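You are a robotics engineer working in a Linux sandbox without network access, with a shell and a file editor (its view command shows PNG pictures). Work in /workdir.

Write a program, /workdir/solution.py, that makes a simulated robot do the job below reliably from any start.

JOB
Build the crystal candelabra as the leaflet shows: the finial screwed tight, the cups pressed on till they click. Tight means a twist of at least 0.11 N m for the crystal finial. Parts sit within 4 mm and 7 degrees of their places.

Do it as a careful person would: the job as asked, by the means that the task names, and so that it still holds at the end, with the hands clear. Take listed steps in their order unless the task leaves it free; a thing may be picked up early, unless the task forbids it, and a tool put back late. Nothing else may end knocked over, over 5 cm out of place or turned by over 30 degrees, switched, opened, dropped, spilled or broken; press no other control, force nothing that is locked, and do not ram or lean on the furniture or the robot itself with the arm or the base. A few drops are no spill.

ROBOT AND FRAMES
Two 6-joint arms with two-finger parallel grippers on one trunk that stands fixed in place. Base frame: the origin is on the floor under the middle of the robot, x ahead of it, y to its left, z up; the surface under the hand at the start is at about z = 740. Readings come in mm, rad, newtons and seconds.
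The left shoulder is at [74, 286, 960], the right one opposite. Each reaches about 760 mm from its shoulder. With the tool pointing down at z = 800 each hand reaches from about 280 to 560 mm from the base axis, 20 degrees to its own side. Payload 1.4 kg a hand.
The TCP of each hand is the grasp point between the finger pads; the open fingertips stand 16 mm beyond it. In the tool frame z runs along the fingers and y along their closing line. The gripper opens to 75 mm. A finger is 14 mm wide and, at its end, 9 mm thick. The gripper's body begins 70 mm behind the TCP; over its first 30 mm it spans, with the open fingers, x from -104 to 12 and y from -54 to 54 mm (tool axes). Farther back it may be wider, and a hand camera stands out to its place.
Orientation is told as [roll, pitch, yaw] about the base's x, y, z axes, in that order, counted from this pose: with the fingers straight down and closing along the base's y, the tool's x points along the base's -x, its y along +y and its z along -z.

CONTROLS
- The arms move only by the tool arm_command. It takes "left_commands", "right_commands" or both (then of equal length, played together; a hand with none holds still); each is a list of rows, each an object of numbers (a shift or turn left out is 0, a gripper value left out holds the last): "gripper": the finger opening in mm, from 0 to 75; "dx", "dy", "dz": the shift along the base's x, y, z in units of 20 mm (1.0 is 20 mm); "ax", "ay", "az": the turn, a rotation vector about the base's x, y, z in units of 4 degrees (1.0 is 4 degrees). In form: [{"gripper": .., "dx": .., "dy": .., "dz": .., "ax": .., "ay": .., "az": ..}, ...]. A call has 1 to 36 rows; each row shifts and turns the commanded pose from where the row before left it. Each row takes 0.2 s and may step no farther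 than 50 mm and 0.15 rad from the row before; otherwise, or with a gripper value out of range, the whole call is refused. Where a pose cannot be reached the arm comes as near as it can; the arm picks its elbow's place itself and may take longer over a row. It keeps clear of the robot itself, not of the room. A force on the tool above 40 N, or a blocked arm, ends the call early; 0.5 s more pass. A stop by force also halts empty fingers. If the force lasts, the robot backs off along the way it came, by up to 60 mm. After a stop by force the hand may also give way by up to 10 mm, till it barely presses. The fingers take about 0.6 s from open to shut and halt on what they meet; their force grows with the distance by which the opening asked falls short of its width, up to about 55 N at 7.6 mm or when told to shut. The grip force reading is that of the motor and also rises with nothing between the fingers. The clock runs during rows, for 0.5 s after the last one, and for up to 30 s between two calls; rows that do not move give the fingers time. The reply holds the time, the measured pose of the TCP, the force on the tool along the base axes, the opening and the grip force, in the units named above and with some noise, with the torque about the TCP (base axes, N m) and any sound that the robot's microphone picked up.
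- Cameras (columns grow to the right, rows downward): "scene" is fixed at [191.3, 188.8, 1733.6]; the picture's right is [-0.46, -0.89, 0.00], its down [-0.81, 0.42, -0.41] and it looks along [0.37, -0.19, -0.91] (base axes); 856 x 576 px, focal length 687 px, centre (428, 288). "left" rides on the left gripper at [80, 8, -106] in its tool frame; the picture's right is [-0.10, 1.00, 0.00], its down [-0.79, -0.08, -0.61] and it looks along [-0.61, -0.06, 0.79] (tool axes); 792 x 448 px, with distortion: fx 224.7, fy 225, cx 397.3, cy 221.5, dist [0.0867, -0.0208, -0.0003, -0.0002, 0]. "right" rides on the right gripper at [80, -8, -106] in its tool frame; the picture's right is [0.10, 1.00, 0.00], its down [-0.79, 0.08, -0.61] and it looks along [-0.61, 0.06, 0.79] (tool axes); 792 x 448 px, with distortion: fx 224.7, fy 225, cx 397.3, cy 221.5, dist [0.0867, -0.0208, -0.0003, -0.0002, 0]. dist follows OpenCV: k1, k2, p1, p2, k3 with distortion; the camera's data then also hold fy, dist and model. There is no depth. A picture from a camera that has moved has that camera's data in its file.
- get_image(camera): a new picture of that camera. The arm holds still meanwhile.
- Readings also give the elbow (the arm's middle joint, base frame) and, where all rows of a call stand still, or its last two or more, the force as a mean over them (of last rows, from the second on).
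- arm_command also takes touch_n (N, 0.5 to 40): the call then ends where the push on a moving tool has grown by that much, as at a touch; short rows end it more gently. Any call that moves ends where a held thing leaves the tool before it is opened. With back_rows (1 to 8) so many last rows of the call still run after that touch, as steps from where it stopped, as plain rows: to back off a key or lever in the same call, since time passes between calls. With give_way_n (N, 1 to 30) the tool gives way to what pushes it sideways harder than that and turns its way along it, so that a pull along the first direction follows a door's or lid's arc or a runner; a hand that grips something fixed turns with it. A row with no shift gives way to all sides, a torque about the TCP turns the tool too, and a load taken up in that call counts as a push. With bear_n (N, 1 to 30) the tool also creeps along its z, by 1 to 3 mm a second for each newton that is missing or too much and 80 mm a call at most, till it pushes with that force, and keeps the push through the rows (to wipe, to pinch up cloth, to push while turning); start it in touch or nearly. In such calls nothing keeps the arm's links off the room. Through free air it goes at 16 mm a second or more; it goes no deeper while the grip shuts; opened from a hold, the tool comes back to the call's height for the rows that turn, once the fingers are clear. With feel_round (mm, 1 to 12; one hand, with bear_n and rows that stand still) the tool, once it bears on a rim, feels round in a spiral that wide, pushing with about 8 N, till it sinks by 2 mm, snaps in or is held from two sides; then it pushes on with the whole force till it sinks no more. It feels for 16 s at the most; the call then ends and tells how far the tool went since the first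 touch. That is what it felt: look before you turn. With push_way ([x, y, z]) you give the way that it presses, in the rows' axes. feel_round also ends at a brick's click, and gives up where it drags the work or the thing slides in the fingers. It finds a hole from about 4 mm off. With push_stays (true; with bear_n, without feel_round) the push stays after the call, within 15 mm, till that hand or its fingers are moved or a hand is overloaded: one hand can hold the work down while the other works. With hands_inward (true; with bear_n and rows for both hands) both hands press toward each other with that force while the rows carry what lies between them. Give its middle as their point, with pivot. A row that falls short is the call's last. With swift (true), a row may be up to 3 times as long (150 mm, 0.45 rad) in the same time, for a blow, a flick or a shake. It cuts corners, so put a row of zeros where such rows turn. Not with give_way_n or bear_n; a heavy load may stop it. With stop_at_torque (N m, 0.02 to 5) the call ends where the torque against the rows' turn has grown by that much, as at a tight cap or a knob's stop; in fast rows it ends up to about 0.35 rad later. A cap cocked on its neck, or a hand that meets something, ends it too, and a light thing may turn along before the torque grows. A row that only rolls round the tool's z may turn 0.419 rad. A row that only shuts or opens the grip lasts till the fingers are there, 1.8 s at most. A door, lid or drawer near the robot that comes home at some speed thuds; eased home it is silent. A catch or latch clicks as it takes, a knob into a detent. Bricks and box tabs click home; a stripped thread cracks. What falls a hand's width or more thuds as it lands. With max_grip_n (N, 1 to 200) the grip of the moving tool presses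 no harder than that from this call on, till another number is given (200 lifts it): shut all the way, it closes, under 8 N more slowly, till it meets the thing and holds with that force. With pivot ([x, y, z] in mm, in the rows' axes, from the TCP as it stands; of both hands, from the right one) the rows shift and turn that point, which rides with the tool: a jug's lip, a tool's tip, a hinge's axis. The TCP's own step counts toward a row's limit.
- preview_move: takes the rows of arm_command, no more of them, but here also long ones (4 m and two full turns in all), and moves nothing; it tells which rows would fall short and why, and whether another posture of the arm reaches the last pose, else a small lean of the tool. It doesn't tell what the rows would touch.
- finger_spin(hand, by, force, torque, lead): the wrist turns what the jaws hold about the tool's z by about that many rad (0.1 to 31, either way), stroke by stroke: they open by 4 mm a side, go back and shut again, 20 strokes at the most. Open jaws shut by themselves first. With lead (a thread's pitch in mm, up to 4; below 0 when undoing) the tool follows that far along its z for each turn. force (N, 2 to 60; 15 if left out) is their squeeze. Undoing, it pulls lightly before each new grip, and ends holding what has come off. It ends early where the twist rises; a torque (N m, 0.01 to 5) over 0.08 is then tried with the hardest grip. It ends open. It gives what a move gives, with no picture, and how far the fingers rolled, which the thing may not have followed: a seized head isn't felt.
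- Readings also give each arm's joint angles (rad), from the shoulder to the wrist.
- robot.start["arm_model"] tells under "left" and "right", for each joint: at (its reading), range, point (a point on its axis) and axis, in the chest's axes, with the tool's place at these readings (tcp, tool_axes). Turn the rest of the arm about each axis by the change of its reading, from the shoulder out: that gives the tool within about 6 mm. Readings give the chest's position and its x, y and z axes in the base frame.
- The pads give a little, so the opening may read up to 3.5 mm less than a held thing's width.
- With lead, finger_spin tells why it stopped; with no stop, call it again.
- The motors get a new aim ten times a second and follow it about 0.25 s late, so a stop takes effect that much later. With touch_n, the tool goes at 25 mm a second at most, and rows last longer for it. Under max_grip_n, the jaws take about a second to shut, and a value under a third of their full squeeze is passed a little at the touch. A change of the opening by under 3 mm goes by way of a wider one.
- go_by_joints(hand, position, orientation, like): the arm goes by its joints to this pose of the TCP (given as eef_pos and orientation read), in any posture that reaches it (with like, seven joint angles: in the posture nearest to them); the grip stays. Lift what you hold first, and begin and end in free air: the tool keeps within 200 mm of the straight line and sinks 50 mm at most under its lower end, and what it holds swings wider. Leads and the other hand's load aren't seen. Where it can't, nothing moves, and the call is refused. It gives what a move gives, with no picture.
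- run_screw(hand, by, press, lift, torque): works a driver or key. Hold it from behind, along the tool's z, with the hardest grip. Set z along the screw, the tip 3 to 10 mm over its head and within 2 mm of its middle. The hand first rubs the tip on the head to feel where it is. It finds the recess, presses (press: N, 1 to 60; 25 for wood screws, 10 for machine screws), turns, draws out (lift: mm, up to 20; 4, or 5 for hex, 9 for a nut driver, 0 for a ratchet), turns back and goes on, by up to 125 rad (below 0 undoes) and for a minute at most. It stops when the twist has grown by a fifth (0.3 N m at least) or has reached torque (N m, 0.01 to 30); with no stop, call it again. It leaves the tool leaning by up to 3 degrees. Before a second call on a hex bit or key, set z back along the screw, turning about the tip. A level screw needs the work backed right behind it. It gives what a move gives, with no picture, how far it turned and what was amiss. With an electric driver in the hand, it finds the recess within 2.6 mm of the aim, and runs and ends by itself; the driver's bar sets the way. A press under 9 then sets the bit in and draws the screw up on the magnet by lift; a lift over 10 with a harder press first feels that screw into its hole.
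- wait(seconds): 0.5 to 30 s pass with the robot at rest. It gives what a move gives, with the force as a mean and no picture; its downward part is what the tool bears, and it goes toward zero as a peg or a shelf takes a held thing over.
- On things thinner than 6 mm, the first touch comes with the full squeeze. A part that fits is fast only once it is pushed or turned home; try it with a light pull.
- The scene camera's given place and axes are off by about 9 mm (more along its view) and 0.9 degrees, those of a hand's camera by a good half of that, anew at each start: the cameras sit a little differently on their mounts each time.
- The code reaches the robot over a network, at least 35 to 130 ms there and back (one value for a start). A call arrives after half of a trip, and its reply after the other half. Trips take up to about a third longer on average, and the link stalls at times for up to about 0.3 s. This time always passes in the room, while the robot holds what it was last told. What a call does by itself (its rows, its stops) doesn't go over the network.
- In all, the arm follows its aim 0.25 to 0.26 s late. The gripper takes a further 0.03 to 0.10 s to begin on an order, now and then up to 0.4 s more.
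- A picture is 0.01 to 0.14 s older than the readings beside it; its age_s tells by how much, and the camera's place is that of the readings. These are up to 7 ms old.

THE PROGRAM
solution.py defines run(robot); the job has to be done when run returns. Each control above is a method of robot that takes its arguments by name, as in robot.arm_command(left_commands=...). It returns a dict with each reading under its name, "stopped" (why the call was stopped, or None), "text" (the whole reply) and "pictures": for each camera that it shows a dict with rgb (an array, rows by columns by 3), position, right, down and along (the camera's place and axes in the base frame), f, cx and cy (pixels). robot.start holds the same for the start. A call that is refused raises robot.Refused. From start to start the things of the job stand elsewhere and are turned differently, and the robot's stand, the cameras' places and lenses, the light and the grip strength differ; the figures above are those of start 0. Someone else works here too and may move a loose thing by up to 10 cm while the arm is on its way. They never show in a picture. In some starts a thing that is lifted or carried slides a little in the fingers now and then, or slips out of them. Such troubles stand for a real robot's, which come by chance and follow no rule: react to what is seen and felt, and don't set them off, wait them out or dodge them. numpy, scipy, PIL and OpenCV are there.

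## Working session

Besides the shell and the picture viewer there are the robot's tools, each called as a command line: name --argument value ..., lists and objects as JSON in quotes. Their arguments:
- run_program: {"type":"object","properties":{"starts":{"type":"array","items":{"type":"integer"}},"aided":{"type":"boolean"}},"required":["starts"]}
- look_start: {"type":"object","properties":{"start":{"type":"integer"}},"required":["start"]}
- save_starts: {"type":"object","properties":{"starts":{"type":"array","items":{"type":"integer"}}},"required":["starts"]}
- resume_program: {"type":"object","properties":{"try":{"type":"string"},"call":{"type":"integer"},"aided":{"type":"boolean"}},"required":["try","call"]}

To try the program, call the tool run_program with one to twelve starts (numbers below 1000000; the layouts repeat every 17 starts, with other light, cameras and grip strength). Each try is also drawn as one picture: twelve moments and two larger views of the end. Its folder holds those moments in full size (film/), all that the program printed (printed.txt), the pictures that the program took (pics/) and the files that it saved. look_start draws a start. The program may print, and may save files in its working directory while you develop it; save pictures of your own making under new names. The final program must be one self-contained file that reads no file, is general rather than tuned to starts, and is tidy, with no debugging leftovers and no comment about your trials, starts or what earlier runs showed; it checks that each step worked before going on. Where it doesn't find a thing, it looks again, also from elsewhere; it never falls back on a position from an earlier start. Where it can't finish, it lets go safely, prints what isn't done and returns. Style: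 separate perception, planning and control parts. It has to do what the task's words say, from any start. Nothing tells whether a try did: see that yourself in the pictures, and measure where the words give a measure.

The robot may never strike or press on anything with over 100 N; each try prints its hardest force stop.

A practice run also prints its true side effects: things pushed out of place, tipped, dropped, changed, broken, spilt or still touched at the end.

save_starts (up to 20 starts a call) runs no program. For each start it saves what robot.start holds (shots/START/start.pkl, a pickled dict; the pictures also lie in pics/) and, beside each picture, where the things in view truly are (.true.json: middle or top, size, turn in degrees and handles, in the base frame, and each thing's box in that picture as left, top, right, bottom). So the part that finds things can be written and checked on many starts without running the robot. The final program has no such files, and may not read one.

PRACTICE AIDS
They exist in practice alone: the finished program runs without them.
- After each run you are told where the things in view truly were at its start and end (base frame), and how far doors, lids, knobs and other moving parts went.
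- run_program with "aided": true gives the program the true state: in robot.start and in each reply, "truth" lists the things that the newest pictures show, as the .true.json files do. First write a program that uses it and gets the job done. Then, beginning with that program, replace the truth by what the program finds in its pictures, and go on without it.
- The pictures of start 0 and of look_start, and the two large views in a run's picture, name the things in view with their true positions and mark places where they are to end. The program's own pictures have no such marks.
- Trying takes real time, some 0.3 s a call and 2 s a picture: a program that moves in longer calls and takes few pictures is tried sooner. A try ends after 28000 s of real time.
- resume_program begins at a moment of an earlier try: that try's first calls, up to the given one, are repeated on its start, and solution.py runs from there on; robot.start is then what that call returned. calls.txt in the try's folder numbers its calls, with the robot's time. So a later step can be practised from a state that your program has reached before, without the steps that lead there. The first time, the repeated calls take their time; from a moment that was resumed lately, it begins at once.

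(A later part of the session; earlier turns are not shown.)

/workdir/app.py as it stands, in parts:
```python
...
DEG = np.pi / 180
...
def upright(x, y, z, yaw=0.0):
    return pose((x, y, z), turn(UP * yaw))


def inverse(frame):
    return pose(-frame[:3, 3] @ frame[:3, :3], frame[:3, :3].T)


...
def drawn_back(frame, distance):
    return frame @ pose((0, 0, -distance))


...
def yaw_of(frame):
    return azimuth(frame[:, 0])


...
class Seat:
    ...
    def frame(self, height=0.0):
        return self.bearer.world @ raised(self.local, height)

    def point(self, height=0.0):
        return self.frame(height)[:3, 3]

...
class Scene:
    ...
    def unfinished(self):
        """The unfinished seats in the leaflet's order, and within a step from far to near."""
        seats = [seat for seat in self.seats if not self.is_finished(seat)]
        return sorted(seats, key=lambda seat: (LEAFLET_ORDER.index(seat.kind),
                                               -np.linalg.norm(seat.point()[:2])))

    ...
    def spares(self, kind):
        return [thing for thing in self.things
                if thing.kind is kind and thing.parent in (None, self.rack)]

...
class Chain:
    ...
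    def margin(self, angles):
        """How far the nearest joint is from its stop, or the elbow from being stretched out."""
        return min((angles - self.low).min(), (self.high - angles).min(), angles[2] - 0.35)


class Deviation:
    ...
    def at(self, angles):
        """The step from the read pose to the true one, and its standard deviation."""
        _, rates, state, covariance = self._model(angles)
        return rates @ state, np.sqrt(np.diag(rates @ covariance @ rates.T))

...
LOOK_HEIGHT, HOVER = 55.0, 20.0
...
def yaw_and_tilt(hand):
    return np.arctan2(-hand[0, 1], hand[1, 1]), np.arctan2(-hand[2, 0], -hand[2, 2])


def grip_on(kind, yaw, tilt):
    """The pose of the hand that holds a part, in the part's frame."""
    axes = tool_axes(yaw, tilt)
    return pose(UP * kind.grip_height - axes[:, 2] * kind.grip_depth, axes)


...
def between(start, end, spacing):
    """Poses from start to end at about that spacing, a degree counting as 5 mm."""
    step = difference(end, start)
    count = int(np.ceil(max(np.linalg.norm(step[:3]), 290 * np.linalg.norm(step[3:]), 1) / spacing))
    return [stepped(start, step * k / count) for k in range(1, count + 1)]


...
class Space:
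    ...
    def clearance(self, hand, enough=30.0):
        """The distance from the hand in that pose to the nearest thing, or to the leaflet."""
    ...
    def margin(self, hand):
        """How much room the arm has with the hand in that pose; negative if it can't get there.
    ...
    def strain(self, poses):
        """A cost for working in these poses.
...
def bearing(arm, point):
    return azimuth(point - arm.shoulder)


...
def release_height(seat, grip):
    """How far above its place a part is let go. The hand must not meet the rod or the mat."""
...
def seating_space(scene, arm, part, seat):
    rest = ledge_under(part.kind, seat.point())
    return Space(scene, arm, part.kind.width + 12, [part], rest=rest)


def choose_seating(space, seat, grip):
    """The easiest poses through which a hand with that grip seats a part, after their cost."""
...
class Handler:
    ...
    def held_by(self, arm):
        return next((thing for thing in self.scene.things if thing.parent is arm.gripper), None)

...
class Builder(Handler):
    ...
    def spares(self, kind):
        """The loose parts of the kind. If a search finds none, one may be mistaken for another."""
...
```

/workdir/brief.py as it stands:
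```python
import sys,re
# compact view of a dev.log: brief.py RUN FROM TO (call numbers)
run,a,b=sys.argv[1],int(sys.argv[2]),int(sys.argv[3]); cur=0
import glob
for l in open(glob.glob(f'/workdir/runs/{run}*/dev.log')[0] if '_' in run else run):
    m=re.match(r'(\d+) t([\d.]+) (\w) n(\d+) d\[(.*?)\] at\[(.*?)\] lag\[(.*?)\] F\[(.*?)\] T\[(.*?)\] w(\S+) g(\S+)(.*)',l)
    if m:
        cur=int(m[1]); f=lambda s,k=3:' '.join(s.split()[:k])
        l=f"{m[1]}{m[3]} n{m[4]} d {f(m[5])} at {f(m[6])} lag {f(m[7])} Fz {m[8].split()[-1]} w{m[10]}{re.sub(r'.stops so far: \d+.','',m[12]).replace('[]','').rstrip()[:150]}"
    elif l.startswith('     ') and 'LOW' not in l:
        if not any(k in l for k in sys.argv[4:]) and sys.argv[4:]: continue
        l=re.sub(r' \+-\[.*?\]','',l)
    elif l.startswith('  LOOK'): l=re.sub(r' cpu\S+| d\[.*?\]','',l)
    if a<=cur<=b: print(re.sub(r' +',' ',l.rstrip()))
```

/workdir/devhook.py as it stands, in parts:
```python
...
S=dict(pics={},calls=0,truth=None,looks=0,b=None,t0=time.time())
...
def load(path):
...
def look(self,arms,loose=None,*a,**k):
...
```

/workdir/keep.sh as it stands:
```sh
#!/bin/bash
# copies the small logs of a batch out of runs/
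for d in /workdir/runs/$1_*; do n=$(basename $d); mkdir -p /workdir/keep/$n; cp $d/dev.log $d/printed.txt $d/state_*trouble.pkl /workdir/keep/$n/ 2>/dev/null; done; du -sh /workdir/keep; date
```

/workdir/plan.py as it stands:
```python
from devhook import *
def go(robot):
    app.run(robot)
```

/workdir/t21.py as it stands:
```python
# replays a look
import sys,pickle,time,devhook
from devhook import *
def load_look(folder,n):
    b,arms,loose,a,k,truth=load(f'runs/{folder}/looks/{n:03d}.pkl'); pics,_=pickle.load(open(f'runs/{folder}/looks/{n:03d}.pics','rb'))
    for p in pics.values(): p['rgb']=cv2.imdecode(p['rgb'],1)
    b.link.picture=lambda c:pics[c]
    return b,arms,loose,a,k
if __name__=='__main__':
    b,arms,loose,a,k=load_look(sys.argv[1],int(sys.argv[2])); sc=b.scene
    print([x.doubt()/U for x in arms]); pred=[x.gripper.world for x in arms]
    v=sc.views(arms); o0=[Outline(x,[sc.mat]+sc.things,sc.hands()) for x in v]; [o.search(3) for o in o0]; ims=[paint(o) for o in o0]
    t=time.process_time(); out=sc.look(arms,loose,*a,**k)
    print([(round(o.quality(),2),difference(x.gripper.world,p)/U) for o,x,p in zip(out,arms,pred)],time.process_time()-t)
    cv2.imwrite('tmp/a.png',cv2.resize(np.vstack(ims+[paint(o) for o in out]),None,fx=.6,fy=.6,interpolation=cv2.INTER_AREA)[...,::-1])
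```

run_program --starts '[500,501,502,503,504,505,506,507,508,509,510,511]' --aided true

```text
start 500: the program ran to its end; ended at 1207 s after 726 calls; force stops 0; side effects: none; picture: runs/040_start500/film.png
truly, at the start (base frame, mm): candelabra foot middle [495.0, -5.0, 838.0], turned -90.0 degrees; crystal ball bead middle [390.0, 295.0, 765.0], turned -90.0 degrees; rhinestone spacer middle [390.0, 220.0, 754.0], turned -90.0 degrees; pink barrel bead middle [390.0, 150.0, 770.0], turned -90.0 degrees; candelabra crown middle [540.0, 230.0, 770.0], turned -45.0 degrees; pink crystal drop middle [535.0, -150.0, 797.0], turned -90.0 degrees; white taper candle middle [610.0, -150.0, 811.0], turned -90.0 degrees; pink crystal drop middle [535.0, -205.0, 797.0], turned -90.0 degrees; white taper candle middle [610.0, -205.0, 811.0], turned -90.0 degrees; pink crystal drop middle [535.0, -260.0, 797.0], turned -90.0 degrees; white taper candle middle [610.0, -260.0, 811.0], turned -90.0 degrees; pink crystal drop middle [535.0, -315.0, 797.0], turned -90.0 degrees; white taper candle middle [610.0, -315.0, 811.0], turned -90.0 degrees; crystal finial middle [383.0, -230.0, 767.0], turned 180.0 degrees; candle cup middle [455.0, -150.0, 764.0], turned 180.0 degrees; candle cup middle [455.0, -205.0, 764.0], turned 180.0 degrees
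truly, at the end (base frame, mm): candelabra foot middle [494.0, -4.0, 838.0], turned -95.0 degrees; crystal ball bead middle [494.0, -5.0, 799.0], turned -116.0 degrees; rhinestone spacer middle [493.0, -4.0, 822.0], turned -116.0 degrees; pink barrel bead middle [494.0, -5.0, 851.0], turned -106.0 degrees; candelabra crown middle [494.0, -5.0, 894.0], turned -93.0 degrees; pink crystal drop middle [540.0, 38.0, 883.0], turned -107.0 degrees; white taper candle middle [578.0, -9.0, 966.0], turned -40.0 degrees; pink crystal drop middle [534.0, -50.0, 883.0], turned -47.0 degrees; white taper candle middle [498.0, 80.0, 966.0], turned -33.0 degrees; pink crystal drop middle [452.0, 41.0, 883.0], turned -51.0 degrees; white taper candle middle [489.0, -90.0, 966.0], turned -31.0 degrees; pink crystal drop middle [447.0, -47.0, 883.0], turned -64.0 degrees; white taper candle middle [408.0, 0.0, 966.0], turned -58.0 degrees; crystal finial middle [494.0, -4.0, 936.0], turned 154.0 degrees; candle cup middle [579.0, -9.0, 915.0], turned 130.0 degrees; candle cup middle [499.0, 80.0, 915.0], turned 172.0 degrees
The candelabra is built.
checkpoint end call 726 t 1207.1 real 3567

start 501: the program ran to its end; ended at 1170 s after 716 calls; force stops 0; side effects: none; picture: runs/040_start501/film.png
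truly, at the start (base frame, mm): candelabra foot middle [495.0, -5.0, 838.0], turned -90.0 degrees; crystal ball bead middle [390.0, 295.0, 765.0], turned -90.0 degrees; rhinestone spacer middle [390.0, 220.0, 754.0], turned -90.0 degrees; pink barrel bead middle [390.0, 150.0, 770.0], turned -90.0 degrees; candelabra crown middle [540.0, 230.0, 770.0], turned -45.0 degrees; pink crystal drop middle [535.0, -150.0, 797.0], turned -90.0 degrees; white taper candle middle [610.0, -150.0, 811.0], turned -90.0 degrees; pink crystal drop middle [535.0, -205.0, 797.0], turned -90.0 degrees; white taper candle middle [610.0, -205.0, 811.0], turned -90.0 degrees; pink crystal drop middle [535.0, -260.0, 797.0], turned -90.0 degrees; white taper candle middle [610.0, -260.0, 811.0], turned -90.0 degrees; pink crystal drop middle [535.0, -315.0, 797.0], turned -90.0 degrees; white taper candle middle [610.0, -315.0, 811.0], turned -90.0 degrees; crystal finial middle [383.0, -230.0, 767.0], turned 180.0 degrees; candle cup middle [455.0, -150.0, 764.0], turned 180.0 degrees; candle cup middle [455.0, -205.0, 764.0], turned 180.0 degrees
truly, at the end (base frame, mm): candelabra foot middle [492.0, -7.0, 838.0], turned -96.0 degrees; crystal ball bead middle [492.0, -6.0, 799.0], turned -117.0 degrees; rhinestone spacer middle [492.0, -6.0, 822.0], turned -116.0 degrees; pink barrel bead middle [492.0, -7.0, 851.0], turned -106.0 degrees; candelabra crown middle [493.0, -7.0, 894.0], turned -94.0 degrees; pink crystal drop middle [539.0, 36.0, 883.0], turned -95.0 degrees; white taper candle middle [498.0, 78.0, 966.0], turned -76.0 degrees; pink crystal drop middle [533.0, -54.0, 883.0], turned -48.0 degrees; white taper candle middle [577.0, -13.0, 966.0], turned -59.0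 degrees; pink crystal drop middle [451.0, 39.0, 883.0], turned -64.0 degrees; white taper candle middle [487.0, -92.0, 966.0], turned -31.0 degrees; pink crystal drop middle [444.0, -48.0, 883.0], turned -66.0 degrees; white taper candle middle [408.0, -2.0, 966.0], turned -73.0 degrees; crystal finial middle [492.0, -7.0, 936.0], turned 155.0 degrees; candle cup middle [577.0, -13.0, 915.0], turned 117.0 degrees; candle cup middle [498.0, 78.0, 915.0], turned 136.0 degrees
The candelabra is built.
checkpoint end call 716 t 1169.5 real 3509

start 502: the program ran to its end; ended at 1176 s after 706 calls; force stops 0; side effects: none; picture: runs/040_start502/film.png
truly, at the start (base frame, mm): candelabra foot middle [491.0, -18.0, 838.0], turned -90.0 degrees; crystal ball bead middle [385.0, 282.0, 765.0], turned -90.0 degrees; rhinestone spacer middle [385.0, 207.0, 754.0], turned -90.0 degrees; pink barrel bead middle [385.0, 137.0, 770.0], turned -90.0 degrees; candelabra crown middle [535.0, 217.0, 770.0], turned -45.0 degrees; pink crystal drop middle [531.0, -163.0, 797.0], turned -90.0 degrees; white taper candle middle [606.0, -163.0, 811.0], turned -90.0 degrees; pink crystal drop middle [531.0, -218.0, 797.0], turned -90.0 degrees; white taper candle middle [606.0, -218.0, 811.0], turned -90.0 degrees; pink crystal drop middle [532.0, -273.0, 797.0], turned -90.0 degrees; white taper candle middle [607.0, -273.0, 811.0], turned -90.0 degrees; pink crystal drop middle [532.0, -328.0, 797.0], turned -90.0 degrees; white taper candle middle [607.0, -328.0, 811.0], turned -90.0 degrees; crystal finial middle [379.0, -243.0, 767.0], turned -180.0 degrees; candle cup middle [451.0, -163.0, 764.0], turned -180.0 degrees; candle cup middle [451.0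, -218.0, 764.0], turned -180.0 degrees
truly, at the end (base frame, mm): candelabra foot middle [492.0, -15.0, 838.0], turned -94.0 degrees; crystal ball bead middle [492.0, -15.0, 799.0], turned -116.0 degrees; rhinestone spacer middle [492.0, -14.0, 822.0], turned -91.0 degrees; pink barrel bead middle [492.0, -15.0, 851.0], turned -105.0 degrees; candelabra crown middle [493.0, -15.0, 894.0], turned -93.0 degrees; pink crystal drop middle [538.0, 27.0, 883.0], turned -107.0 degrees; white taper candle middle [578.0, -20.0, 966.0], turned -62.0 degrees; pink crystal drop middle [535.0, -61.0, 883.0], turned -48.0 degrees; white taper candle middle [497.0, 70.0, 966.0], turned -34.0 degrees; pink crystal drop middle [451.0, 30.0, 883.0], turned -52.0 degrees; white taper candle middle [488.0, -100.0, 966.0], turned -30.0 degrees; pink crystal drop middle [448.0, -57.0, 883.0], turned -65.0 degrees; white taper candle middle [408.0, -11.0, 966.0], turned -70.0 degrees; crystal finial middle [492.0, -15.0, 936.0], turned 165.0 degrees; candle cup middle [578.0, -19.0, 915.0], turned 118.0 degrees; candle cup middle [497.0, 70.0, 915.0], turned 173.0 degrees
The candelabra is built.
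checkpoint end call 706 t 1176.4 real 3633

start 503: the program ran to its end; ended at 1247 s after 737 calls; force stops 0; side effects: none; picture: runs/040_start503/film.png
truly, at the start (base frame, mm): candelabra foot middle [490.0, -21.0, 838.0], turned -91.0 degrees; crystal ball bead middle [392.0, 281.0, 765.0], turned -91.0 degrees; rhinestone spacer middle [390.0, 206.0, 754.0], turned -91.0 degrees; pink barrel bead middle [388.0, 136.0, 770.0], turned -91.0 degrees; candelabra crown middle [540.0, 213.0, 770.0], turned -46.0 degrees; pink crystal drop middle [526.0, -167.0, 797.0], turned -91.0 degrees; white taper candle middle [601.0, -169.0, 811.0], turned -91.0 degrees; pink crystal drop middle [525.0, -222.0, 797.0], turned -91.0 degrees; white taper candle middle [600.0, -224.0, 811.0], turned -91.0 degrees; pink crystal drop middle [524.0, -277.0, 797.0], turned -91.0 degrees; white taper candle middle [599.0, -279.0, 811.0], turned -91.0 degrees; pink crystal drop middle [522.0, -332.0, 797.0], turned -91.0 degrees; white taper candle middle [597.0, -334.0, 811.0], turned -91.0 degrees; crystal finial middle [372.0, -243.0, 767.0], turned 179.0 degrees; candle cup middle [446.0, -165.0, 764.0], turned 179.0 degrees; candle cup middle [445.0, -220.0, 764.0], turned 179.0 degrees
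truly, at the end (base frame, mm): candelabra foot middle [490.0, -21.0, 838.0], turned -96.0 degrees; crystal ball bead middle [490.0, -21.0, 799.0], turned -117.0 degrees; rhinestone spacer middle [490.0, -21.0, 822.0], turned -92.0 degrees; pink barrel bead middle [490.0, -21.0, 851.0], turned -106.0 degrees; candelabra crown middle [490.0, -21.0, 894.0], turned -95.0 degrees; pink crystal drop middle [443.0, -60.0, 883.0], turned -112.0 degrees; white taper candle middle [575.0, -28.0, 966.0], turned -64.0 degrees; pink crystal drop middle [537.0, 19.0, 883.0], turned -54.0 degrees; white taper candle middle [497.0, 63.0, 966.0], turned -35.0 degrees; pink crystal drop middle [530.0, -67.0, 883.0], turned -45.0 degrees; white taper candle middle [483.0, -106.0, 966.0], turned -56.0 degrees; pink crystal drop middle [450.0, 26.0, 883.0], turned -82.0 degrees; white taper candle middle [405.0, -15.0, 966.0], turned -38.0 degrees; crystal finial middle [490.0, -21.0, 936.0], turned 154.0 degrees; candle cup middle [574.0, -28.0, 915.0], turned 152.0 degrees; candle cup middle [497.0, 63.0, 915.0], turned 171.0 degrees
set down pink crystal drop held at 35
The candelabra is built.
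checkpoint end call 737 t 1246.8 real 3638

start 504: the program ran to its end; ended at 1088 s after 650 calls; force stops 0; side effects: none; picture: runs/040_start504/film.png
truly, at the start (base frame, mm): candelabra foot middle [495.0, -5.0, 838.0], turned -90.0 degrees; crystal ball bead middle [390.0, 295.0, 765.0], turned -90.0 degrees; rhinestone spacer middle [390.0, 220.0, 754.0], turned -90.0 degrees; pink barrel bead middle [390.0, 150.0, 770.0], turned -90.0 degrees; candelabra crown middle [540.0, 230.0, 770.0], turned -45.0 degrees; pink crystal drop middle [535.0, -150.0, 797.0], turned -90.0 degrees; white taper candle middle [610.0, -150.0, 811.0], turned -90.0 degrees; pink crystal drop middle [535.0, -205.0, 797.0], turned -90.0 degrees; white taper candle middle [610.0, -205.0, 811.0], turned -90.0 degrees; pink crystal drop middle [535.0, -260.0, 797.0], turned -90.0 degrees; white taper candle middle [610.0, -260.0, 811.0], turned -90.0 degrees; pink crystal drop middle [535.0, -315.0, 797.0], turned -90.0 degrees; white taper candle middle [610.0, -315.0, 811.0], turned -90.0 degrees; crystal finial middle [383.0, -230.0, 767.0], turned 180.0 degrees; candle cup middle [455.0, -150.0, 764.0], turned 180.0 degrees; candle cup middle [455.0, -205.0, 764.0], turned 180.0 degrees
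truly, at the end (base frame, mm): candelabra foot middle [493.0, 0.0, 838.0], turned -97.0 degrees; crystal ball bead middle [493.0, 1.0, 799.0], turned -117.0 degrees; rhinestone spacer middle [493.0, 0.0, 822.0], turned -94.0 degrees; pink barrel bead middle [493.0, 1.0, 851.0], turned -106.0 degrees; candelabra crown middle [493.0, 0.0, 894.0], turned -95.0 degrees; pink crystal drop middle [540.0, 41.0, 883.0], turned -107.0 degrees; white taper candle middle [577.0, -8.0, 966.0], turned -63.0 degrees; pink crystal drop middle [534.0, -47.0, 883.0], turned -35.0 degrees; white taper candle middle [501.0, 85.0, 966.0], turned -33.0 degrees; pink crystal drop middle [452.0, 47.0, 883.0], turned -63.0 degrees; white taper candle middle [485.0, -84.0, 966.0], turned -30.0 degrees; pink crystal drop middle [445.0, -40.0, 883.0], turned -76.0 degrees; white taper candle middle [408.0, 8.0, 966.0], turned -46.0 degrees; crystal finial middle [493.0, 0.0, 936.0], turned 158.0 degrees; candle cup middle [577.0, -8.0, 915.0], turned 118.0 degrees; candle cup middle [500.0, 85.0, 915.0], turned 173.0 degrees
The candelabra is built.
checkpoint end call 650 t 1088.3 real 3249

start 505: the program ran to its end; ended at 1117 s after 699 calls; force stops 0; side effects: none; picture: runs/040_start505/film.png
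truly, at the start (base frame, mm): candelabra foot middle [495.0, -5.0, 838.0], turned -90.0 degrees; crystal ball bead middle [390.0, 295.0, 765.0], turned -90.0 degrees; rhinestone spacer middle [390.0, 220.0, 754.0], turned -90.0 degrees; pink barrel bead middle [390.0, 150.0, 770.0], turned -90.0 degrees; candelabra crown middle [540.0, 230.0, 770.0], turned -45.0 degrees; pink crystal drop middle [535.0, -150.0, 797.0], turned -90.0 degrees; white taper candle middle [610.0, -150.0, 811.0], turned -90.0 degrees; pink crystal drop middle [535.0, -205.0, 797.0], turned -90.0 degrees; white taper candle middle [610.0, -205.0, 811.0], turned -90.0 degrees; pink crystal drop middle [535.0, -260.0, 797.0], turned -90.0 degrees; white taper candle middle [610.0, -260.0, 811.0], turned -90.0 degrees; pink crystal drop middle [535.0, -315.0, 797.0], turned -90.0 degrees; white taper candle middle [610.0, -315.0, 811.0], turned -90.0 degrees; crystal finial middle [383.0, -230.0, 767.0], turned 180.0 degrees; candle cup middle [455.0, -150.0, 764.0], turned 180.0 degrees; candle cup middle [455.0, -205.0, 764.0], turned 180.0 degrees
truly, at the end (base frame, mm): candelabra foot middle [492.0, -6.0, 838.0], turned -95.0 degrees; crystal ball bead middle [493.0, -6.0, 799.0], turned -115.0 degrees; rhinestone spacer middle [492.0, -6.0, 822.0], turned -116.0 degrees; pink barrel bead middle [492.0, -6.0, 851.0], turned -110.0 degrees; candelabra crown middle [492.0, -7.0, 894.0], turned -93.0 degrees; pink crystal drop middle [537.0, 36.0, 883.0], turned -106.0 degrees; white taper candle middle [577.0, -11.0, 966.0], turned -65.0 degrees; pink crystal drop middle [533.0, -53.0, 883.0], turned -48.0 degrees; white taper candle middle [497.0, 78.0, 966.0], turned -34.0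 degrees; pink crystal drop middle [451.0, 40.0, 883.0], turned -63.0 degrees; white taper candle middle [487.0, -91.0, 966.0], turned -32.0 degrees; pink crystal drop middle [447.0, -46.0, 883.0], turned -65.0 degrees; white taper candle middle [408.0, -1.0, 966.0], turned -59.0 degrees; crystal finial middle [492.0, -6.0, 936.0], turned 154.0 degrees; candle cup middle [577.0, -11.0, 915.0], turned 153.0 degrees; candle cup middle [497.0, 78.0, 915.0], turned 172.0 degrees
The candelabra is built.
checkpoint end call 699 t 1116.8 real 3423

start 506: the program ran to its end; ended at 1203 s after 705 calls; force stops 0; side effects: none; picture: runs/040_start506/film.png
truly, at the start (base frame, mm): candelabra foot middle [495.0, -5.0, 838.0], turned -90.0 degrees; crystal ball bead middle [390.0, 295.0, 765.0], turned -90.0 degrees; rhinestone spacer middle [390.0, 220.0, 754.0], turned -90.0 degrees; pink barrel bead middle [390.0, 150.0, 770.0], turned -90.0 degrees; candelabra crown middle [540.0, 230.0, 770.0], turned -45.0 degrees; pink crystal drop middle [535.0, -150.0, 797.0], turned -90.0 degrees; white taper candle middle [610.0, -150.0, 811.0], turned -90.0 degrees; pink crystal drop middle [535.0, -205.0, 797.0], turned -90.0 degrees; white taper candle middle [610.0, -205.0, 811.0], turned -90.0 degrees; pink crystal drop middle [535.0, -260.0, 797.0], turned -90.0 degrees; white taper candle middle [610.0, -260.0, 811.0], turned -90.0 degrees; pink crystal drop middle [535.0, -315.0, 797.0], turned -90.0 degrees; white taper candle middle [610.0, -315.0, 811.0], turned -90.0 degrees; crystal finial middle [383.0, -230.0, 767.0], turned 180.0 degrees; candle cup middle [455.0, -150.0, 764.0], turned 180.0 degrees; candle cup middle [455.0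, -205.0, 764.0], turned 180.0 degrees
truly, at the end (base frame, mm): candelabra foot middle [494.0, -6.0, 838.0], turned -94.0 degrees; crystal ball bead middle [494.0, -6.0, 799.0], turned -116.0 degrees; rhinestone spacer middle [494.0, -6.0, 822.0], turned -116.0 degrees; pink barrel bead middle [494.0, -6.0, 851.0], turned -105.0 degrees; candelabra crown middle [495.0, -6.0, 894.0], turned -93.0 degrees; pink crystal drop middle [541.0, 37.0, 883.0], turned -107.0 degrees; white taper candle middle [499.0, 79.0, 966.0], turned -75.0 degrees; pink crystal drop middle [536.0, -51.0, 883.0], turned -36.0 degrees; white taper candle middle [579.0, -10.0, 966.0], turned -58.0 degrees; pink crystal drop middle [454.0, 40.0, 883.0], turned -65.0 degrees; white taper candle middle [489.0, -91.0, 966.0], turned -31.0 degrees; pink crystal drop middle [448.0, -45.0, 883.0], turned -65.0 degrees; white taper candle middle [409.0, -1.0, 966.0], turned -58.0 degrees; crystal finial middle [494.0, -6.0, 936.0], turned 153.0 degrees; candle cup middle [579.0, -10.0, 915.0], turned 130.0 degrees; candle cup middle [499.0, 79.0, 915.0], turned 172.0 degrees
The candelabra is built.
checkpoint end call 705 t 1203.4 real 3640

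start 507: the program ran to its end; ended at 1160 s after 732 calls; force stops 0; side effects: none; picture: runs/040_start507/film.png
truly, at the start (base frame, mm): candelabra foot middle [495.0, -5.0, 838.0], turned -90.0 degrees; crystal ball bead middle [390.0, 295.0, 765.0], turned -90.0 degrees; rhinestone spacer middle [390.0, 220.0, 754.0], turned -90.0 degrees; pink barrel bead middle [390.0, 150.0, 770.0], turned -90.0 degrees; candelabra crown middle [540.0, 230.0, 770.0], turned -45.0 degrees; pink crystal drop middle [535.0, -150.0, 797.0], turned -90.0 degrees; white taper candle middle [610.0, -150.0, 811.0], turned -90.0 degrees; pink crystal drop middle [535.0, -205.0, 797.0], turned -90.0 degrees; white taper candle middle [610.0, -205.0, 811.0], turned -90.0 degrees; pink crystal drop middle [535.0, -260.0, 797.0], turned -90.0 degrees; white taper candle middle [610.0, -260.0, 811.0], turned -90.0 degrees; pink crystal drop middle [535.0, -315.0, 797.0], turned -90.0 degrees; white taper candle middle [610.0, -315.0, 811.0], turned -90.0 degrees; crystal finial middle [383.0, -230.0, 767.0], turned 180.0 degrees; candle cup middle [455.0, -150.0, 764.0], turned 180.0 degrees; candle cup middle [455.0, -205.0, 764.0], turned 180.0 degrees
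truly, at the end (base frame, mm): candelabra foot middle [495.0, -6.0, 838.0], turned -94.0 degrees; crystal ball bead middle [495.0, -6.0, 799.0], turned -116.0 degrees; rhinestone spacer middle [495.0, -7.0, 822.0], turned -115.0 degrees; pink barrel bead middle [495.0, -7.0, 851.0], turned -106.0 degrees; candelabra crown middle [496.0, -6.0, 894.0], turned -93.0 degrees; pink crystal drop middle [541.0, 36.0, 883.0], turned -109.0 degrees; white taper candle middle [500.0, 79.0, 966.0], turned -76.0 degrees; pink crystal drop middle [537.0, -52.0, 883.0], turned -49.0 degrees; white taper candle middle [581.0, -11.0, 966.0], turned -71.0 degrees; pink crystal drop middle [455.0, 39.0, 883.0], turned -65.0 degrees; white taper candle middle [491.0, -91.0, 966.0], turned -44.0 degrees; pink crystal drop middle [451.0, -48.0, 883.0], turned -67.0 degrees; white taper candle middle [411.0, -2.0, 966.0], turned -47.0 degrees; crystal finial middle [495.0, -6.0, 936.0], turned 156.0 degrees; candle cup middle [580.0, -11.0, 915.0], turned 153.0 degrees; candle cup middle [500.0, 79.0, 915.0], turned 171.0 degrees
The candelabra is built.
checkpoint end call 732 t 1160.4 real 3641

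start 508: the program ran to its end; ended at 1229 s after 731 calls; force stops 0; side effects: none; picture: runs/040_start508/film.png
truly, at the start (base frame, mm): candelabra foot middle [495.0, -5.0, 838.0], turned -90.0 degrees; crystal ball bead middle [390.0, 295.0, 765.0], turned -90.0 degrees; rhinestone spacer middle [390.0, 220.0, 754.0], turned -90.0 degrees; pink barrel bead middle [390.0, 150.0, 770.0], turned -90.0 degrees; candelabra crown middle [540.0, 230.0, 770.0], turned -45.0 degrees; pink crystal drop middle [535.0, -150.0, 797.0], turned -90.0 degrees; white taper candle middle [610.0, -150.0, 811.0], turned -90.0 degrees; pink crystal drop middle [535.0, -205.0, 797.0], turned -90.0 degrees; white taper candle middle [610.0, -205.0, 811.0], turned -90.0 degrees; pink crystal drop middle [535.0, -260.0, 797.0], turned -90.0 degrees; white taper candle middle [610.0, -260.0, 811.0], turned -90.0 degrees; pink crystal drop middle [535.0, -315.0, 797.0], turned -90.0 degrees; white taper candle middle [610.0, -315.0, 811.0], turned -90.0 degrees; crystal finial middle [383.0, -230.0, 767.0], turned 180.0 degrees; candle cup middle [455.0, -150.0, 764.0], turned 180.0 degrees; candle cup middle [455.0, -205.0, 764.0], turned 180.0 degrees
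truly, at the end (base frame, mm): candelabra foot middle [495.0, -8.0, 838.0], turned -102.0 degrees; crystal ball bead middle [494.0, -8.0, 799.0], turned -123.0 degrees; rhinestone spacer middle [495.0, -8.0, 822.0], turned -97.0 degrees; pink barrel bead middle [495.0, -8.0, 851.0], turned -112.0 degrees; candelabra crown middle [495.0, -9.0, 894.0], turned -100.0 degrees; pink crystal drop middle [546.0, 26.0, 883.0], turned -96.0 degrees; white taper candle middle [578.0, -24.0, 966.0], turned -63.0 degrees; pink crystal drop middle [529.0, -58.0, 883.0], turned -36.0 degrees; white taper candle middle [510.0, 75.0, 966.0], turned -34.0 degrees; pink crystal drop middle [459.0, 43.0, 883.0], turned -63.0 degrees; white taper candle middle [479.0, -93.0, 966.0], turned -30.0 degrees; pink crystal drop middle [445.0, -45.0, 883.0], turned -75.0 degrees; white taper candle middle [411.0, 6.0, 966.0], turned -46.0 degrees; crystal finial middle [495.0, -8.0, 936.0], turned 100.0 degrees; candle cup middle [578.0, -24.0, 915.0], turned 126.0 degrees; candle cup middle [510.0, 75.0, 915.0], turned 172.0 degrees
A step did not work: the crystal finial is not seen where it was.
The candelabra is built.
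checkpoint end call 731 t 1229.1 real 3630

start 509: the program ran to its end; ended at 1120 s after 686 calls; force stops 0; side effects: none; picture: runs/040_start509/film.png
truly, at the start (base frame, mm): candelabra foot middle [487.0, -19.0, 838.0], turned -91.0 degrees; crystal ball bead middle [386.0, 283.0, 765.0], turned -91.0 degrees; rhinestone spacer middle [385.0, 208.0, 754.0], turned -91.0 degrees; pink barrel bead middle [384.0, 138.0, 770.0], turned -91.0 degrees; candelabra crown middle [535.0, 215.0, 770.0], turned -46.0 degrees; pink crystal drop middle [524.0, -164.0, 797.0], turned -91.0 degrees; white taper candle middle [599.0, -166.0, 811.0], turned -91.0 degrees; pink crystal drop middle [523.0, -219.0, 797.0], turned -91.0 degrees; white taper candle middle [598.0, -221.0, 811.0], turned -91.0 degrees; pink crystal drop middle [523.0, -274.0, 797.0], turned -91.0 degrees; white taper candle middle [598.0, -276.0, 811.0], turned -91.0 degrees; pink crystal drop middle [522.0, -329.0, 797.0], turned -91.0 degrees; white taper candle middle [597.0, -331.0, 811.0], turned -91.0 degrees; crystal finial middle [371.0, -242.0, 767.0], turned 179.0 degrees; candle cup middle [444.0, -163.0, 764.0], turned 179.0 degrees; candle cup middle [443.0, -218.0, 764.0], turned 179.0 degrees
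truly, at the end (base frame, mm): candelabra foot middle [486.0, -20.0, 838.0], turned -95.0 degrees; crystal ball bead middle [486.0, -19.0, 799.0], turned -115.0 degrees; rhinestone spacer middle [486.0, -20.0, 822.0], turned -115.0 degrees; pink barrel bead middle [486.0, -20.0, 851.0], turned -106.0 degrees; candelabra crown middle [487.0, -20.0, 894.0], turned -93.0 degrees; pink crystal drop middle [533.0, 23.0, 883.0], turned -109.0 degrees; white taper candle middle [571.0, -24.0, 966.0], turned -65.0 degrees; pink crystal drop middle [527.0, -65.0, 883.0], turned -49.0 degrees; white taper candle middle [491.0, 64.0, 966.0], turned -35.0 degrees; pink crystal drop middle [445.0, 25.0, 883.0], turned -64.0 degrees; white taper candle middle [482.0, -105.0, 966.0], turned -32.0 degrees; pink crystal drop middle [441.0, -62.0, 883.0], turned -66.0 degrees; white taper candle middle [402.0, -16.0, 966.0], turned -60.0 degrees; crystal finial middle [486.0, -20.0, 936.0], turned 158.0 degrees; candle cup middle [572.0, -24.0, 915.0], turned 152.0 degrees; candle cup middle [491.0, 65.0, 915.0], turned 171.0 degrees
The candelabra is built.
checkpoint end call 686 t 1119.9 real 3276

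start 510: the program ran to its end; ended at 1261 s after 704 calls; force stops 0; side effects: none; picture: runs/040_start510/film.png
truly, at the start (base frame, mm): candelabra foot middle [495.0, -5.0, 838.0], turned -90.0 degrees; crystal ball bead middle [390.0, 295.0, 765.0], turned -90.0 degrees; rhinestone spacer middle [390.0, 220.0, 754.0], turned -90.0 degrees; pink barrel bead middle [390.0, 150.0, 770.0], turned -90.0 degrees; candelabra crown middle [540.0, 230.0, 770.0], turned -45.0 degrees; pink crystal drop middle [535.0, -150.0, 797.0], turned -90.0 degrees; white taper candle middle [610.0, -150.0, 811.0], turned -90.0 degrees; pink crystal drop middle [535.0, -205.0, 797.0], turned -90.0 degrees; white taper candle middle [610.0, -205.0, 811.0], turned -90.0 degrees; pink crystal drop middle [535.0, -260.0, 797.0], turned -90.0 degrees; white taper candle middle [610.0, -260.0, 811.0], turned -90.0 degrees; pink crystal drop middle [535.0, -315.0, 797.0], turned -90.0 degrees; white taper candle middle [610.0, -315.0, 811.0], turned -90.0 degrees; crystal finial middle [383.0, -230.0, 767.0], turned 180.0 degrees; candle cup middle [455.0, -150.0, 764.0], turned 180.0 degrees; candle cup middle [455.0, -205.0, 764.0], turned 180.0 degrees
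truly, at the end (base frame, mm): candelabra foot middle [495.0, -6.0, 838.0], turned -94.0 degrees; crystal ball bead middle [494.0, -5.0, 799.0], turned -115.0 degrees; rhinestone spacer middle [495.0, -6.0, 822.0], turned -91.0 degrees; pink barrel bead middle [495.0, -6.0, 851.0], turned -104.0 degrees; candelabra crown middle [495.0, -6.0, 894.0], turned -92.0 degrees; pink crystal drop middle [537.0, -50.0, 883.0], turned -77.0 degrees; white taper candle middle [580.0, -9.0, 966.0], turned -87.0 degrees; pink crystal drop middle [540.0, 37.0, 883.0], turned -52.0 degrees; white taper candle middle [492.0, -91.0, 966.0], turned -52.0 degrees; pink crystal drop middle [448.0, -47.0, 883.0], turned -48.0 degrees; white taper candle middle [498.0, 79.0, 966.0], turned -40.0 degrees; pink crystal drop middle [451.0, 39.0, 883.0], turned -81.0 degrees; white taper candle middle [410.0, -3.0, 966.0], turned -60.0 degrees; crystal finial middle [495.0, -6.0, 936.0], turned 157.0 degrees; candle cup middle [410.0, -3.0, 915.0], turned 144.0 degrees; candle cup middle [580.0, -9.0, 915.0], turned 150.0 degrees
A step did not work: the candle cup is not seen where it was.
NIP candle cup [ 462. -108.] lean 0 r [36. 55.] roll 0 skew 0
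set down candle cup held at 54
The candelabra is built.
checkpoint end call 704 t 1260.9 real 3653

start 511: the program ran to its end; ended at 1150 s after 711 calls; force stops 0; side effects: none; picture: runs/040_start511/film.png
truly, at the start (base frame, mm): candelabra foot middle [495.0, -5.0, 838.0], turned -90.0 degrees; crystal ball bead middle [390.0, 295.0, 765.0], turned -90.0 degrees; rhinestone spacer middle [390.0, 220.0, 754.0], turned -90.0 degrees; pink barrel bead middle [390.0, 150.0, 770.0], turned -90.0 degrees; candelabra crown middle [540.0, 230.0, 770.0], turned -45.0 degrees; pink crystal drop middle [535.0, -150.0, 797.0], turned -90.0 degrees; white taper candle middle [610.0, -150.0, 811.0], turned -90.0 degrees; pink crystal drop middle [535.0, -205.0, 797.0], turned -90.0 degrees; white taper candle middle [610.0, -205.0, 811.0], turned -90.0 degrees; pink crystal drop middle [535.0, -260.0, 797.0], turned -90.0 degrees; white taper candle middle [610.0, -260.0, 811.0], turned -90.0 degrees; pink crystal drop middle [535.0, -315.0, 797.0], turned -90.0 degrees; white taper candle middle [610.0, -315.0, 811.0], turned -90.0 degrees; crystal finial middle [383.0, -230.0, 767.0], turned 180.0 degrees; candle cup middle [455.0, -150.0, 764.0], turned 180.0 degrees; candle cup middle [455.0, -205.0, 764.0], turned 180.0 degrees
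truly, at the end (base frame, mm): candelabra foot middle [496.0, -1.0, 838.0], turned -94.0 degrees; crystal ball bead middle [496.0, -1.0, 799.0], turned -115.0 degrees; rhinestone spacer middle [496.0, -1.0, 822.0], turned -115.0 degrees; pink barrel bead middle [496.0, -1.0, 851.0], turned -105.0 degrees; candelabra crown middle [496.0, -2.0, 894.0], turned -92.0 degrees; pink crystal drop middle [542.0, 42.0, 883.0], turned -107.0 degrees; white taper candle middle [581.0, -5.0, 966.0], turned -63.0 degrees; pink crystal drop middle [539.0, -46.0, 883.0], turned -37.0 degrees; white taper candle middle [500.0, 84.0, 966.0], turned -34.0 degrees; pink crystal drop middle [454.0, 43.0, 883.0], turned -53.0 degrees; white taper candle middle [493.0, -86.0, 966.0], turned -32.0 degrees; pink crystal drop middle [451.0, -44.0, 883.0], turned -66.0 degrees; white taper candle middle [411.0, 2.0, 966.0], turned -60.0 degrees; crystal finial middle [496.0, -1.0, 936.0], turned 163.0 degrees; candle cup middle [581.0, -5.0, 915.0], turned 153.0 degrees; candle cup middle [500.0, 83.0, 915.0], turned 134.0 degrees
The candelabra is built.
checkpoint end call 711 t 1149.7 real 3494
```

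```bash
cd /workdir; ./keep.sh 040 >/dev/null; grep -n '^##' runs/040_start503/dev.log | grep -v 'enter\|twist' | cut -c1-170 | sed -n '10,26p'; echo; grep -n '^##' runs/040_start508/dev.log | grep -v 'enter' | cut -c1-170 | sed -n '8,48p' | tr '\n' '|' | sed 's/[0-9]*:## twist//g'; ls runs/040_start503/*.pkl
```

```text
186:## pick crystal finial [ 374.1 -244.7  746.8] lean 0 right [10.1 41.1]
518:## finial r t39 c323 576s in6
521:## pick pink crystal drop [ 528.2 -167.4  759. ] lean 1 right [52.5 35.6]
535:## set down pink crystal drop held at 35
561:## stock [] [('drop', [365.0, -282.0, 750.0], 84)]
563:## pick pink crystal drop [ 527.5 -222.9  759. ] lean 0 right [-1.8 35.6]
609:## drop r t36 c385 708s in10
611:## pick pink crystal drop [ 526.5 -277.8  759. ] lean 0 right [ 2.6 35.4]
651:## drop r t35 c413 752s in5
653:## pick pink crystal drop [ 525.2 -332.6  758.9] lean 0 right [19.9 35.5]
694:## drop r t36 c442 796s in7
696:## pick pink crystal drop [ 364.9 -282.   749.8] lean 84 right [-77.7 -34.1]
745:## drop r t46 c479 850s in5
747:## pick candle cup [ 448.5 -166.3  746.8] lean 0 right [55.  35.1]
796:## cup r t35 c512 896s in8
798:## pick candle cup [ 447.4 -221.2  746.8] lean 0 right [60.  30.6]
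838:## cup r t30 c540 941s in3

143:## pick crown [536.9 231.8 746.4] lean 0 left [ 4.  35.2]|180:## crown l t35 c130 207s in4|183:## pick crystal finial [ 385.9 -229.7  746.4] lean 0 right [12.4 41.2]|188:## A step did not work: the crystal finial is not seen where it was.|208:## stock [] [('finial', [399.0, -176.0, 757.0], 78)]|210:## pick crystal finial [ 399.4 -175.9  756.9] lean 78 right [70.6 12.3]|250:## finial r t91 c176 305s in9|253:## pick crystal finial [495.1  -1.8 920.9] lean 0 right [22.5 39.8]| 0.2| -0.0| -0.0| 0.0| 0.0| 0.0| -0.1| 0.0| 0.1| -0.1| 0.0| 0.0| 0.0| -0.0| 0.0| 0.0| -0.0| -0.0| 0.0| -0.0| 0.0| 0.0| 0.1| 0.0| -0.0| 0.1| 0.1| -0.0| 0.0| 0.1| 0.1| 0.0| 0.1|runs/040_start503/replies.pkl
runs/040_start503/state_109_bead.pkl
runs/040_start503/state_138_crown.pkl
runs/040_start503/state_323_finial.pkl
runs/040_start503/state_385_drop.pkl
runs/040_start503/state_413_drop.pkl
runs/040_start503/state_43_bead.pkl
runs/040_start503/state_442_drop.pkl
runs/040_start503/state_479_drop.pkl
runs/040_start503/state_512_cup.pkl
runs/040_start503/state_540_cup.pkl
runs/040_start503/state_572_cup.pkl
runs/040_start503/state_606_cup.pkl
runs/040_start503/state_635_candle.pkl
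runs/040_start503/state_666_candle.pkl
runs/040_start503/state_694_candle.pkl
runs/040_start503/state_721_candle.pkl
runs/040_start503/state_737_end.pkl
runs/040_start503/state_78_spacer.pkl
```

```bash
cd /workdir && export OMP_NUM_THREADS=1 OPENBLAS_NUM_THREADS=1; sed -n '183,210p' runs/040_start508/dev.log > /tmp/xlog; python3 brief.py /tmp/xlog 0 9999 | cut -c1-200; sed -n '521,536p' runs/040_start503/dev.log > /tmp/xlog; python3 brief.py /tmp/xlog 0 9999 | cut -c1-200; grep -n 'twist' runs/040_start508/dev.log | tail -12 | tr '\n' ' '
```

```text
## pick crystal finial [ 385.9 -229.7 746.4] lean 0 right [12.4 41.2]
follow crystal finial [ 389.1 -227.8 746.4] False [ 389.1 -227.8 746.4]
 LOOK 25 r q0.67/1089
 LOW finial@389,-228:0.09/73
 crystal finial 0.10/73 moved[3.2 1.8 0. 0. 0. 0. ] at[ 389.1 -227.8 746.4] lean0.0 err[-14.2 -71.5 3.5] true[403.0, -159.0, 764.0] tilt72 yaw166.0
## A step did not work: the crystal finial is not seen where it was.
134l n0 d 0. 0. 0. at 473.3 9.4 962. lag 0.9 -1.7 -1.9 Fz 0.7 w36.7 {'seconds': 0.5}
134r n0 d 0. 0. 0. at 385.8 -225.7 845.5 lag -0.3 0.7 1.4 Fz 0.8 w49.5 {'seconds': 0.5}
135l n1 d 0. 0. 0. at 471.7 11.3 960.9 lag -0.7 0.2 -3. Fz 0.7 w20.0
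136l n12 d -15.7 284.5 -25.9 at 455.2 294.3 938.4 lag -1.5 -1.4 0.5 Fz -1.1 w20.0
 LOOK 26 l q0.65/686
138l n10 d -114. -268.5 2.8 at 341.9 26.2 942.6 lag -0.8 -0.9 1.9 Fz 0.9 w20.0
 LOOK 27 l q0.70/622
140l n8 d 151.7 135.2 36.8 at 493.1 160.9 978.3 lag -1.4 -1.4 0.8 Fz -1.0 w20.0
 LOOK 28 l q0.64/703
 LOW bead@495,-3:0.32/21
142r n1 d 0. 0. 0. at 385.6 -225.7 845.3 lag -0.5 0.7 1.2 Fz 0.2 w19.8
143r n7 d 69.7 -79.8 98.2 at 453.1 -304.5 942.5 lag -2.6 1.7 0.1 Fz 0.2 w19.8
 LOOK 29 r q0.72/1025
145r n10 d -112.3 274.8 2.7 at 342.6 -32.4 945.7 lag -0.8 -1. 0.7 Fz -1.4 w19.8
 LOOK 30 r q0.72/893
147r n8 d 152.3 -139. 36.7 at 495.5 -170.1 982. lag -0.2 0.2 0.2 Fz -1.5 w19.8
 LOOK 31 r q0.67/958
 LOW rack@539,-230:0.46/180
follow rack [ 539.2 -230.2 746.4] True [ 538.9 -230.3 746.4]
## stock [] [('finial', [399.0, -176.0, 757.0], 78)]
149r n11 d -110.7 -26. -196.3 at 387.8 -195.4 787.8 lag 2.8 0.9 2.3 Fz 0.8 w40.8
## pick crystal finial [ 399.4 -175.9 756.9] lean 78 right [70.6 12.3]
## pick pink crystal drop [ 528.2 -167.4 759. ] lean 1 right [52.5 35.6]
 LOOK 74 r q0.65/923
 LOW drop@527,-223:0.35/26 candle@601,-279:0.34/31
 pink crystal drop 0.64/31 moved[ 1.9 -0.3 -0. 0. 0. 0. ] at[ 530.1 -167.7 759. ] lean0.6 err[2. 2.7 0.2] true[526.0, -167.0, 797.0] tilt0 yaw-91.0
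327r n8 d 0.3 -1. -67.7 at 521.6 -168.2 845.1 lag -1. 1.5 1.5 Fz -0.4 w38.5
328r n2 d 5.2 -2.2 0.2 at 526.8 -169.6 844.9 lag -1. 2.2 1. Fz 0.5 w38.5
329r n2 d -4. 0.9 -0.5 at 521.4 -169.5 840. lag -2.4 1.4 -3.3 Fz -0.1 w38.5
330r n2 d 3.5 0.7 5. at 524.2 -170.3 843.5 lag -3.1 -0.1 -4.8 Fz -0.9 w38.5
331r n1 d 0. 0. 0. at 524.6 -169.8 844.4 lag -2.7 0.4 -3.9 Fz -0.9 w16.4 {'max_grip_n': 40.0}
332r n11 d -3.5 0.5 85. at 522.8 -168.8 928.1 lag -1. 0.9 -5.2 Fz -0.3 w16.4
 LOOK 75 r q0.70/999
 foot 0.59/70 moved[-0. 2.1 0. -0.3 0. 0. ] at[491.5 -22.1 746.8] lean0.2 [([490.0, -21.0, 838.0], -96.0, 0)]
 crown 0.72/293 moved[ 0.1 0.2 0.1 -0.3 0.1 0.1] at[492. -22.1 870.7] lean0.4 err[ 0.3 -0.1 -0.4] true[490.0, -21.0, 894.0] tilt0 yaw-94.0
 pink crystal drop 0.79/67 moved[-0.8 -0.1 -0.2 0.1 0.7 -0. ] at[ 529.1 -168.4 842.8] lean0.3 err[ 0.5 -0.6 -0. ] true[527.0, -167.0, 881.0] tilt0 yaw-92.0
## set down pink crystal drop held at 35
334r n33 d -147.2 -188.4 -95.6 at 375.1 -356.9 836.8 lag -1.5 1.2 -1. Fz -0.1 w16.4
537:## twist 0.0 542:## twist 0.0 547:## twist -0.0 552:## twist 0.4 557:## twist 3.4 564:## twist -0.1 569:## twist 0.0 574:## twist -0.0 579:## twist 0.1 584:## twist 1.2 589:## twist 1.7 595:## twist 2.4 
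```

```bash
cd /workdir && export OMP_NUM_THREADS=1 OPENBLAS_NUM_THREADS=1; cat > t44.py <<'E'
from t21 import *
import devhook; devhook.log=devhook.say=lambda *a:None
b,arms,loose,a,k=load_look(sys.argv[1],int(sys.argv[2])); S['b']=b; sc=b.scene
sc.look(arms,loose,*a,**k); arm=b.worker; part=b.held_by(arm); seat=sc.unfinished()[0]
print(seat.point(),np.degrees(yaw_and_tilt(inverse(part.local))),part.local[:3,3])
for seat in [s for s in sc.unfinished() if s.kind is part.kind][:int(sys.argv[3])]:
  sp=seating_space(sc,arm,part,seat); grip=inverse(part.local); print('seat',seat.point())
  for spin in bearing(arm,seat.point())-yaw_of(seat.frame())-yaw_and_tilt(grip)[0]+np.arange(-96,97,12)*DEG:
    high,low=(seat.frame(h)@upright(0,0,0,spin)@grip for h in (seat.depth+HOVER,release_height(seat,grip)))
    P=[high,*between(high,low,30),drawn_back(low,45)]
    print('  %4.0f'%np.degrees(yaw_and_tilt(low)[0]),[round(float(sp.clearance(p)),1) for p in P],[round(float(sp.margin(p)),2) for p in (P[0],P[-2],P[-1])],round(sp.strain(P),2))
E
python3 t44.py 040_start503 75 1
```

```text
[538.6  18.5 843.2] [53.4 35.2] [39.8  0.6 67.3]
seat [538.6  18.5 843.2]
   -62 [30.0, 28.5, 24.0, 19.8, 30.0] [-1.0, -1.0, -1.0] inf
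   -50 [30.0, 27.4, 22.7, 18.4, 30.0] [-1.0, -1.0, -1.0] inf
   -38 [29.7, 23.9, 19.2, 14.7, 26.4] [-1.0, -1.0, -1.0] inf
   -26 [30.0, 21.0, 13.9, 9.2, 21.0] [-1.0, -1.0, -1.0] inf
   -14 [30.0, 23.6, 12.5, 2.2, 12.6] [-1.0, -1.0, -1.0] inf
    -2 [30.0, 29.4, 14.9, 1.4, 6.1] [-1.0, 0.3, 0.3] inf
    10 [30.0, 30.0, 21.2, 6.6, 6.6] [-1.0, 0.5, 0.55] inf
    22 [30.0, 30.0, 25.4, 9.5, 10.8] [-1.0, 0.6, 0.66] inf
    34 [30.0, 30.0, 26.5, 9.4, 13.4] [0.01, 0.64, 0.71] inf
    46 [30.0, 30.0, 25.3, 9.7, 13.6] [-0.11, 0.63, 0.69] inf
    58 [30.0, 30.0, 25.9, 9.2, 11.3] [-1.0, 0.56, 0.61] inf
    70 [30.0, 30.0, 21.9, 7.3, 7.3] [-1.0, 0.41, 0.44] inf
    82 [30.0, 30.0, 15.9, 1.9, 5.8] [-1.0, 0.09, -0.08] inf
    94 [30.0, 23.4, 11.1, 1.3, 9.4] [-1.0, -1.0, -1.0] inf
   106 [30.0, 21.4, 11.9, 6.7, 18.5] [-1.0, -1.0, -1.0] inf
   118 [30.0, 22.8, 17.6, 12.5, 24.2] [-1.0, -1.0, -1.0] inf
   130 [30.0, 26.7, 21.5, 16.6, 18.3] [-1.0, -1.0, -1.0] inf
```

```bash
cd /workdir && export OMP_NUM_THREADS=1 OPENBLAS_NUM_THREADS=1; cat > t45.py <<'E'
from devhook import *
import devhook; devhook.log=devhook.say=lambda *a:None
for f in sys.argv[1:]:
    b=S['b']=load(f); sc=b.scene; seat=sc.unfinished()[0]; part=sc.spares(seat.kind)[0]; arm=b.arms[1]
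    sp=seating_space(sc,arm,part,seat); out=[]
    for tilt in sorted(seat.tilts):
        c,P=choose_seating(sp,seat,grip_on(part.kind,0,tilt))
        out.append('t%d:'%round(tilt/DEG)+('-' if P is None else '%.1f m%.2f c%.0f'%(c,min(sp.margin(p) for p in (P[0],P[-2],P[-1])),min(sp.clearance(p) for p in P))))
    print(f[5:17],seat.kind.name.split()[-1],seat.point()[:2].round(),'dev',(arm.deviation.at(arm.angles)[0]/U)[3:],*out,sep=' | ')
E
python3 t45.py runs/040_start5*/state_*_finial.pkl
```

```text
040_start500 | drop | [541.  43.] | dev | [ 1.2  0.9 -1.5] | t25:- | t30:- | t35:- | t40:2.6 m0.24 c5 | t45:7.8 m0.52 c2
040_start501 | drop | [539.  34.] | dev | [-2.1 -0.9  0.5] | t25:- | t30:- | t35:- | t40:2.8 m0.29 c5 | t45:-
040_start502 | drop | [541.  29.] | dev | [ 1.7 -0.6 -0.9] | t25:- | t30:- | t35:- | t40:2.6 m0.26 c5 | t45:-
040_start503 | drop | [539.  16.] | dev | [-0.8  2.   1.3] | t25:- | t30:- | t35:2.3 m0.12 c9 | t40:2.5 m0.49 c5 | t45:-
040_start504 | drop | [542.  25.] | dev | [ 0.5  4.2 -1.6] | t25:- | t30:- | t35:- | t40:2.7 m0.30 c5 | t45:-
040_start505 | drop | [542.  34.] | dev | [-0.4  3.   1.2] | t25:- | t30:- | t35:- | t40:2.6 m0.40 c5 | t45:-
040_start506 | drop | [542.  32.] | dev | [-0.4 -0.4 -1.6] | t25:- | t30:- | t35:- | t40:2.8 m0.24 c5 | t45:-
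040_start507 | drop | [542.  31.] | dev | [-2.8  0.9 -0.1] | t25:- | t30:- | t35:- | t40:2.6 m0.31 c5 | t45:-Traceback (most recent call last):
  File "/workdir/t45.py", line 4, in <module>
    b=S['b']=load(f); sc=b.scene; seat=sc.unfinished()[0]; part=sc.spares(seat.kind)[0]; arm=b.arms[1]
                                                                ~~~~~~~~~~~~~~~~~~~~^^^
IndexError: list index out of range
```

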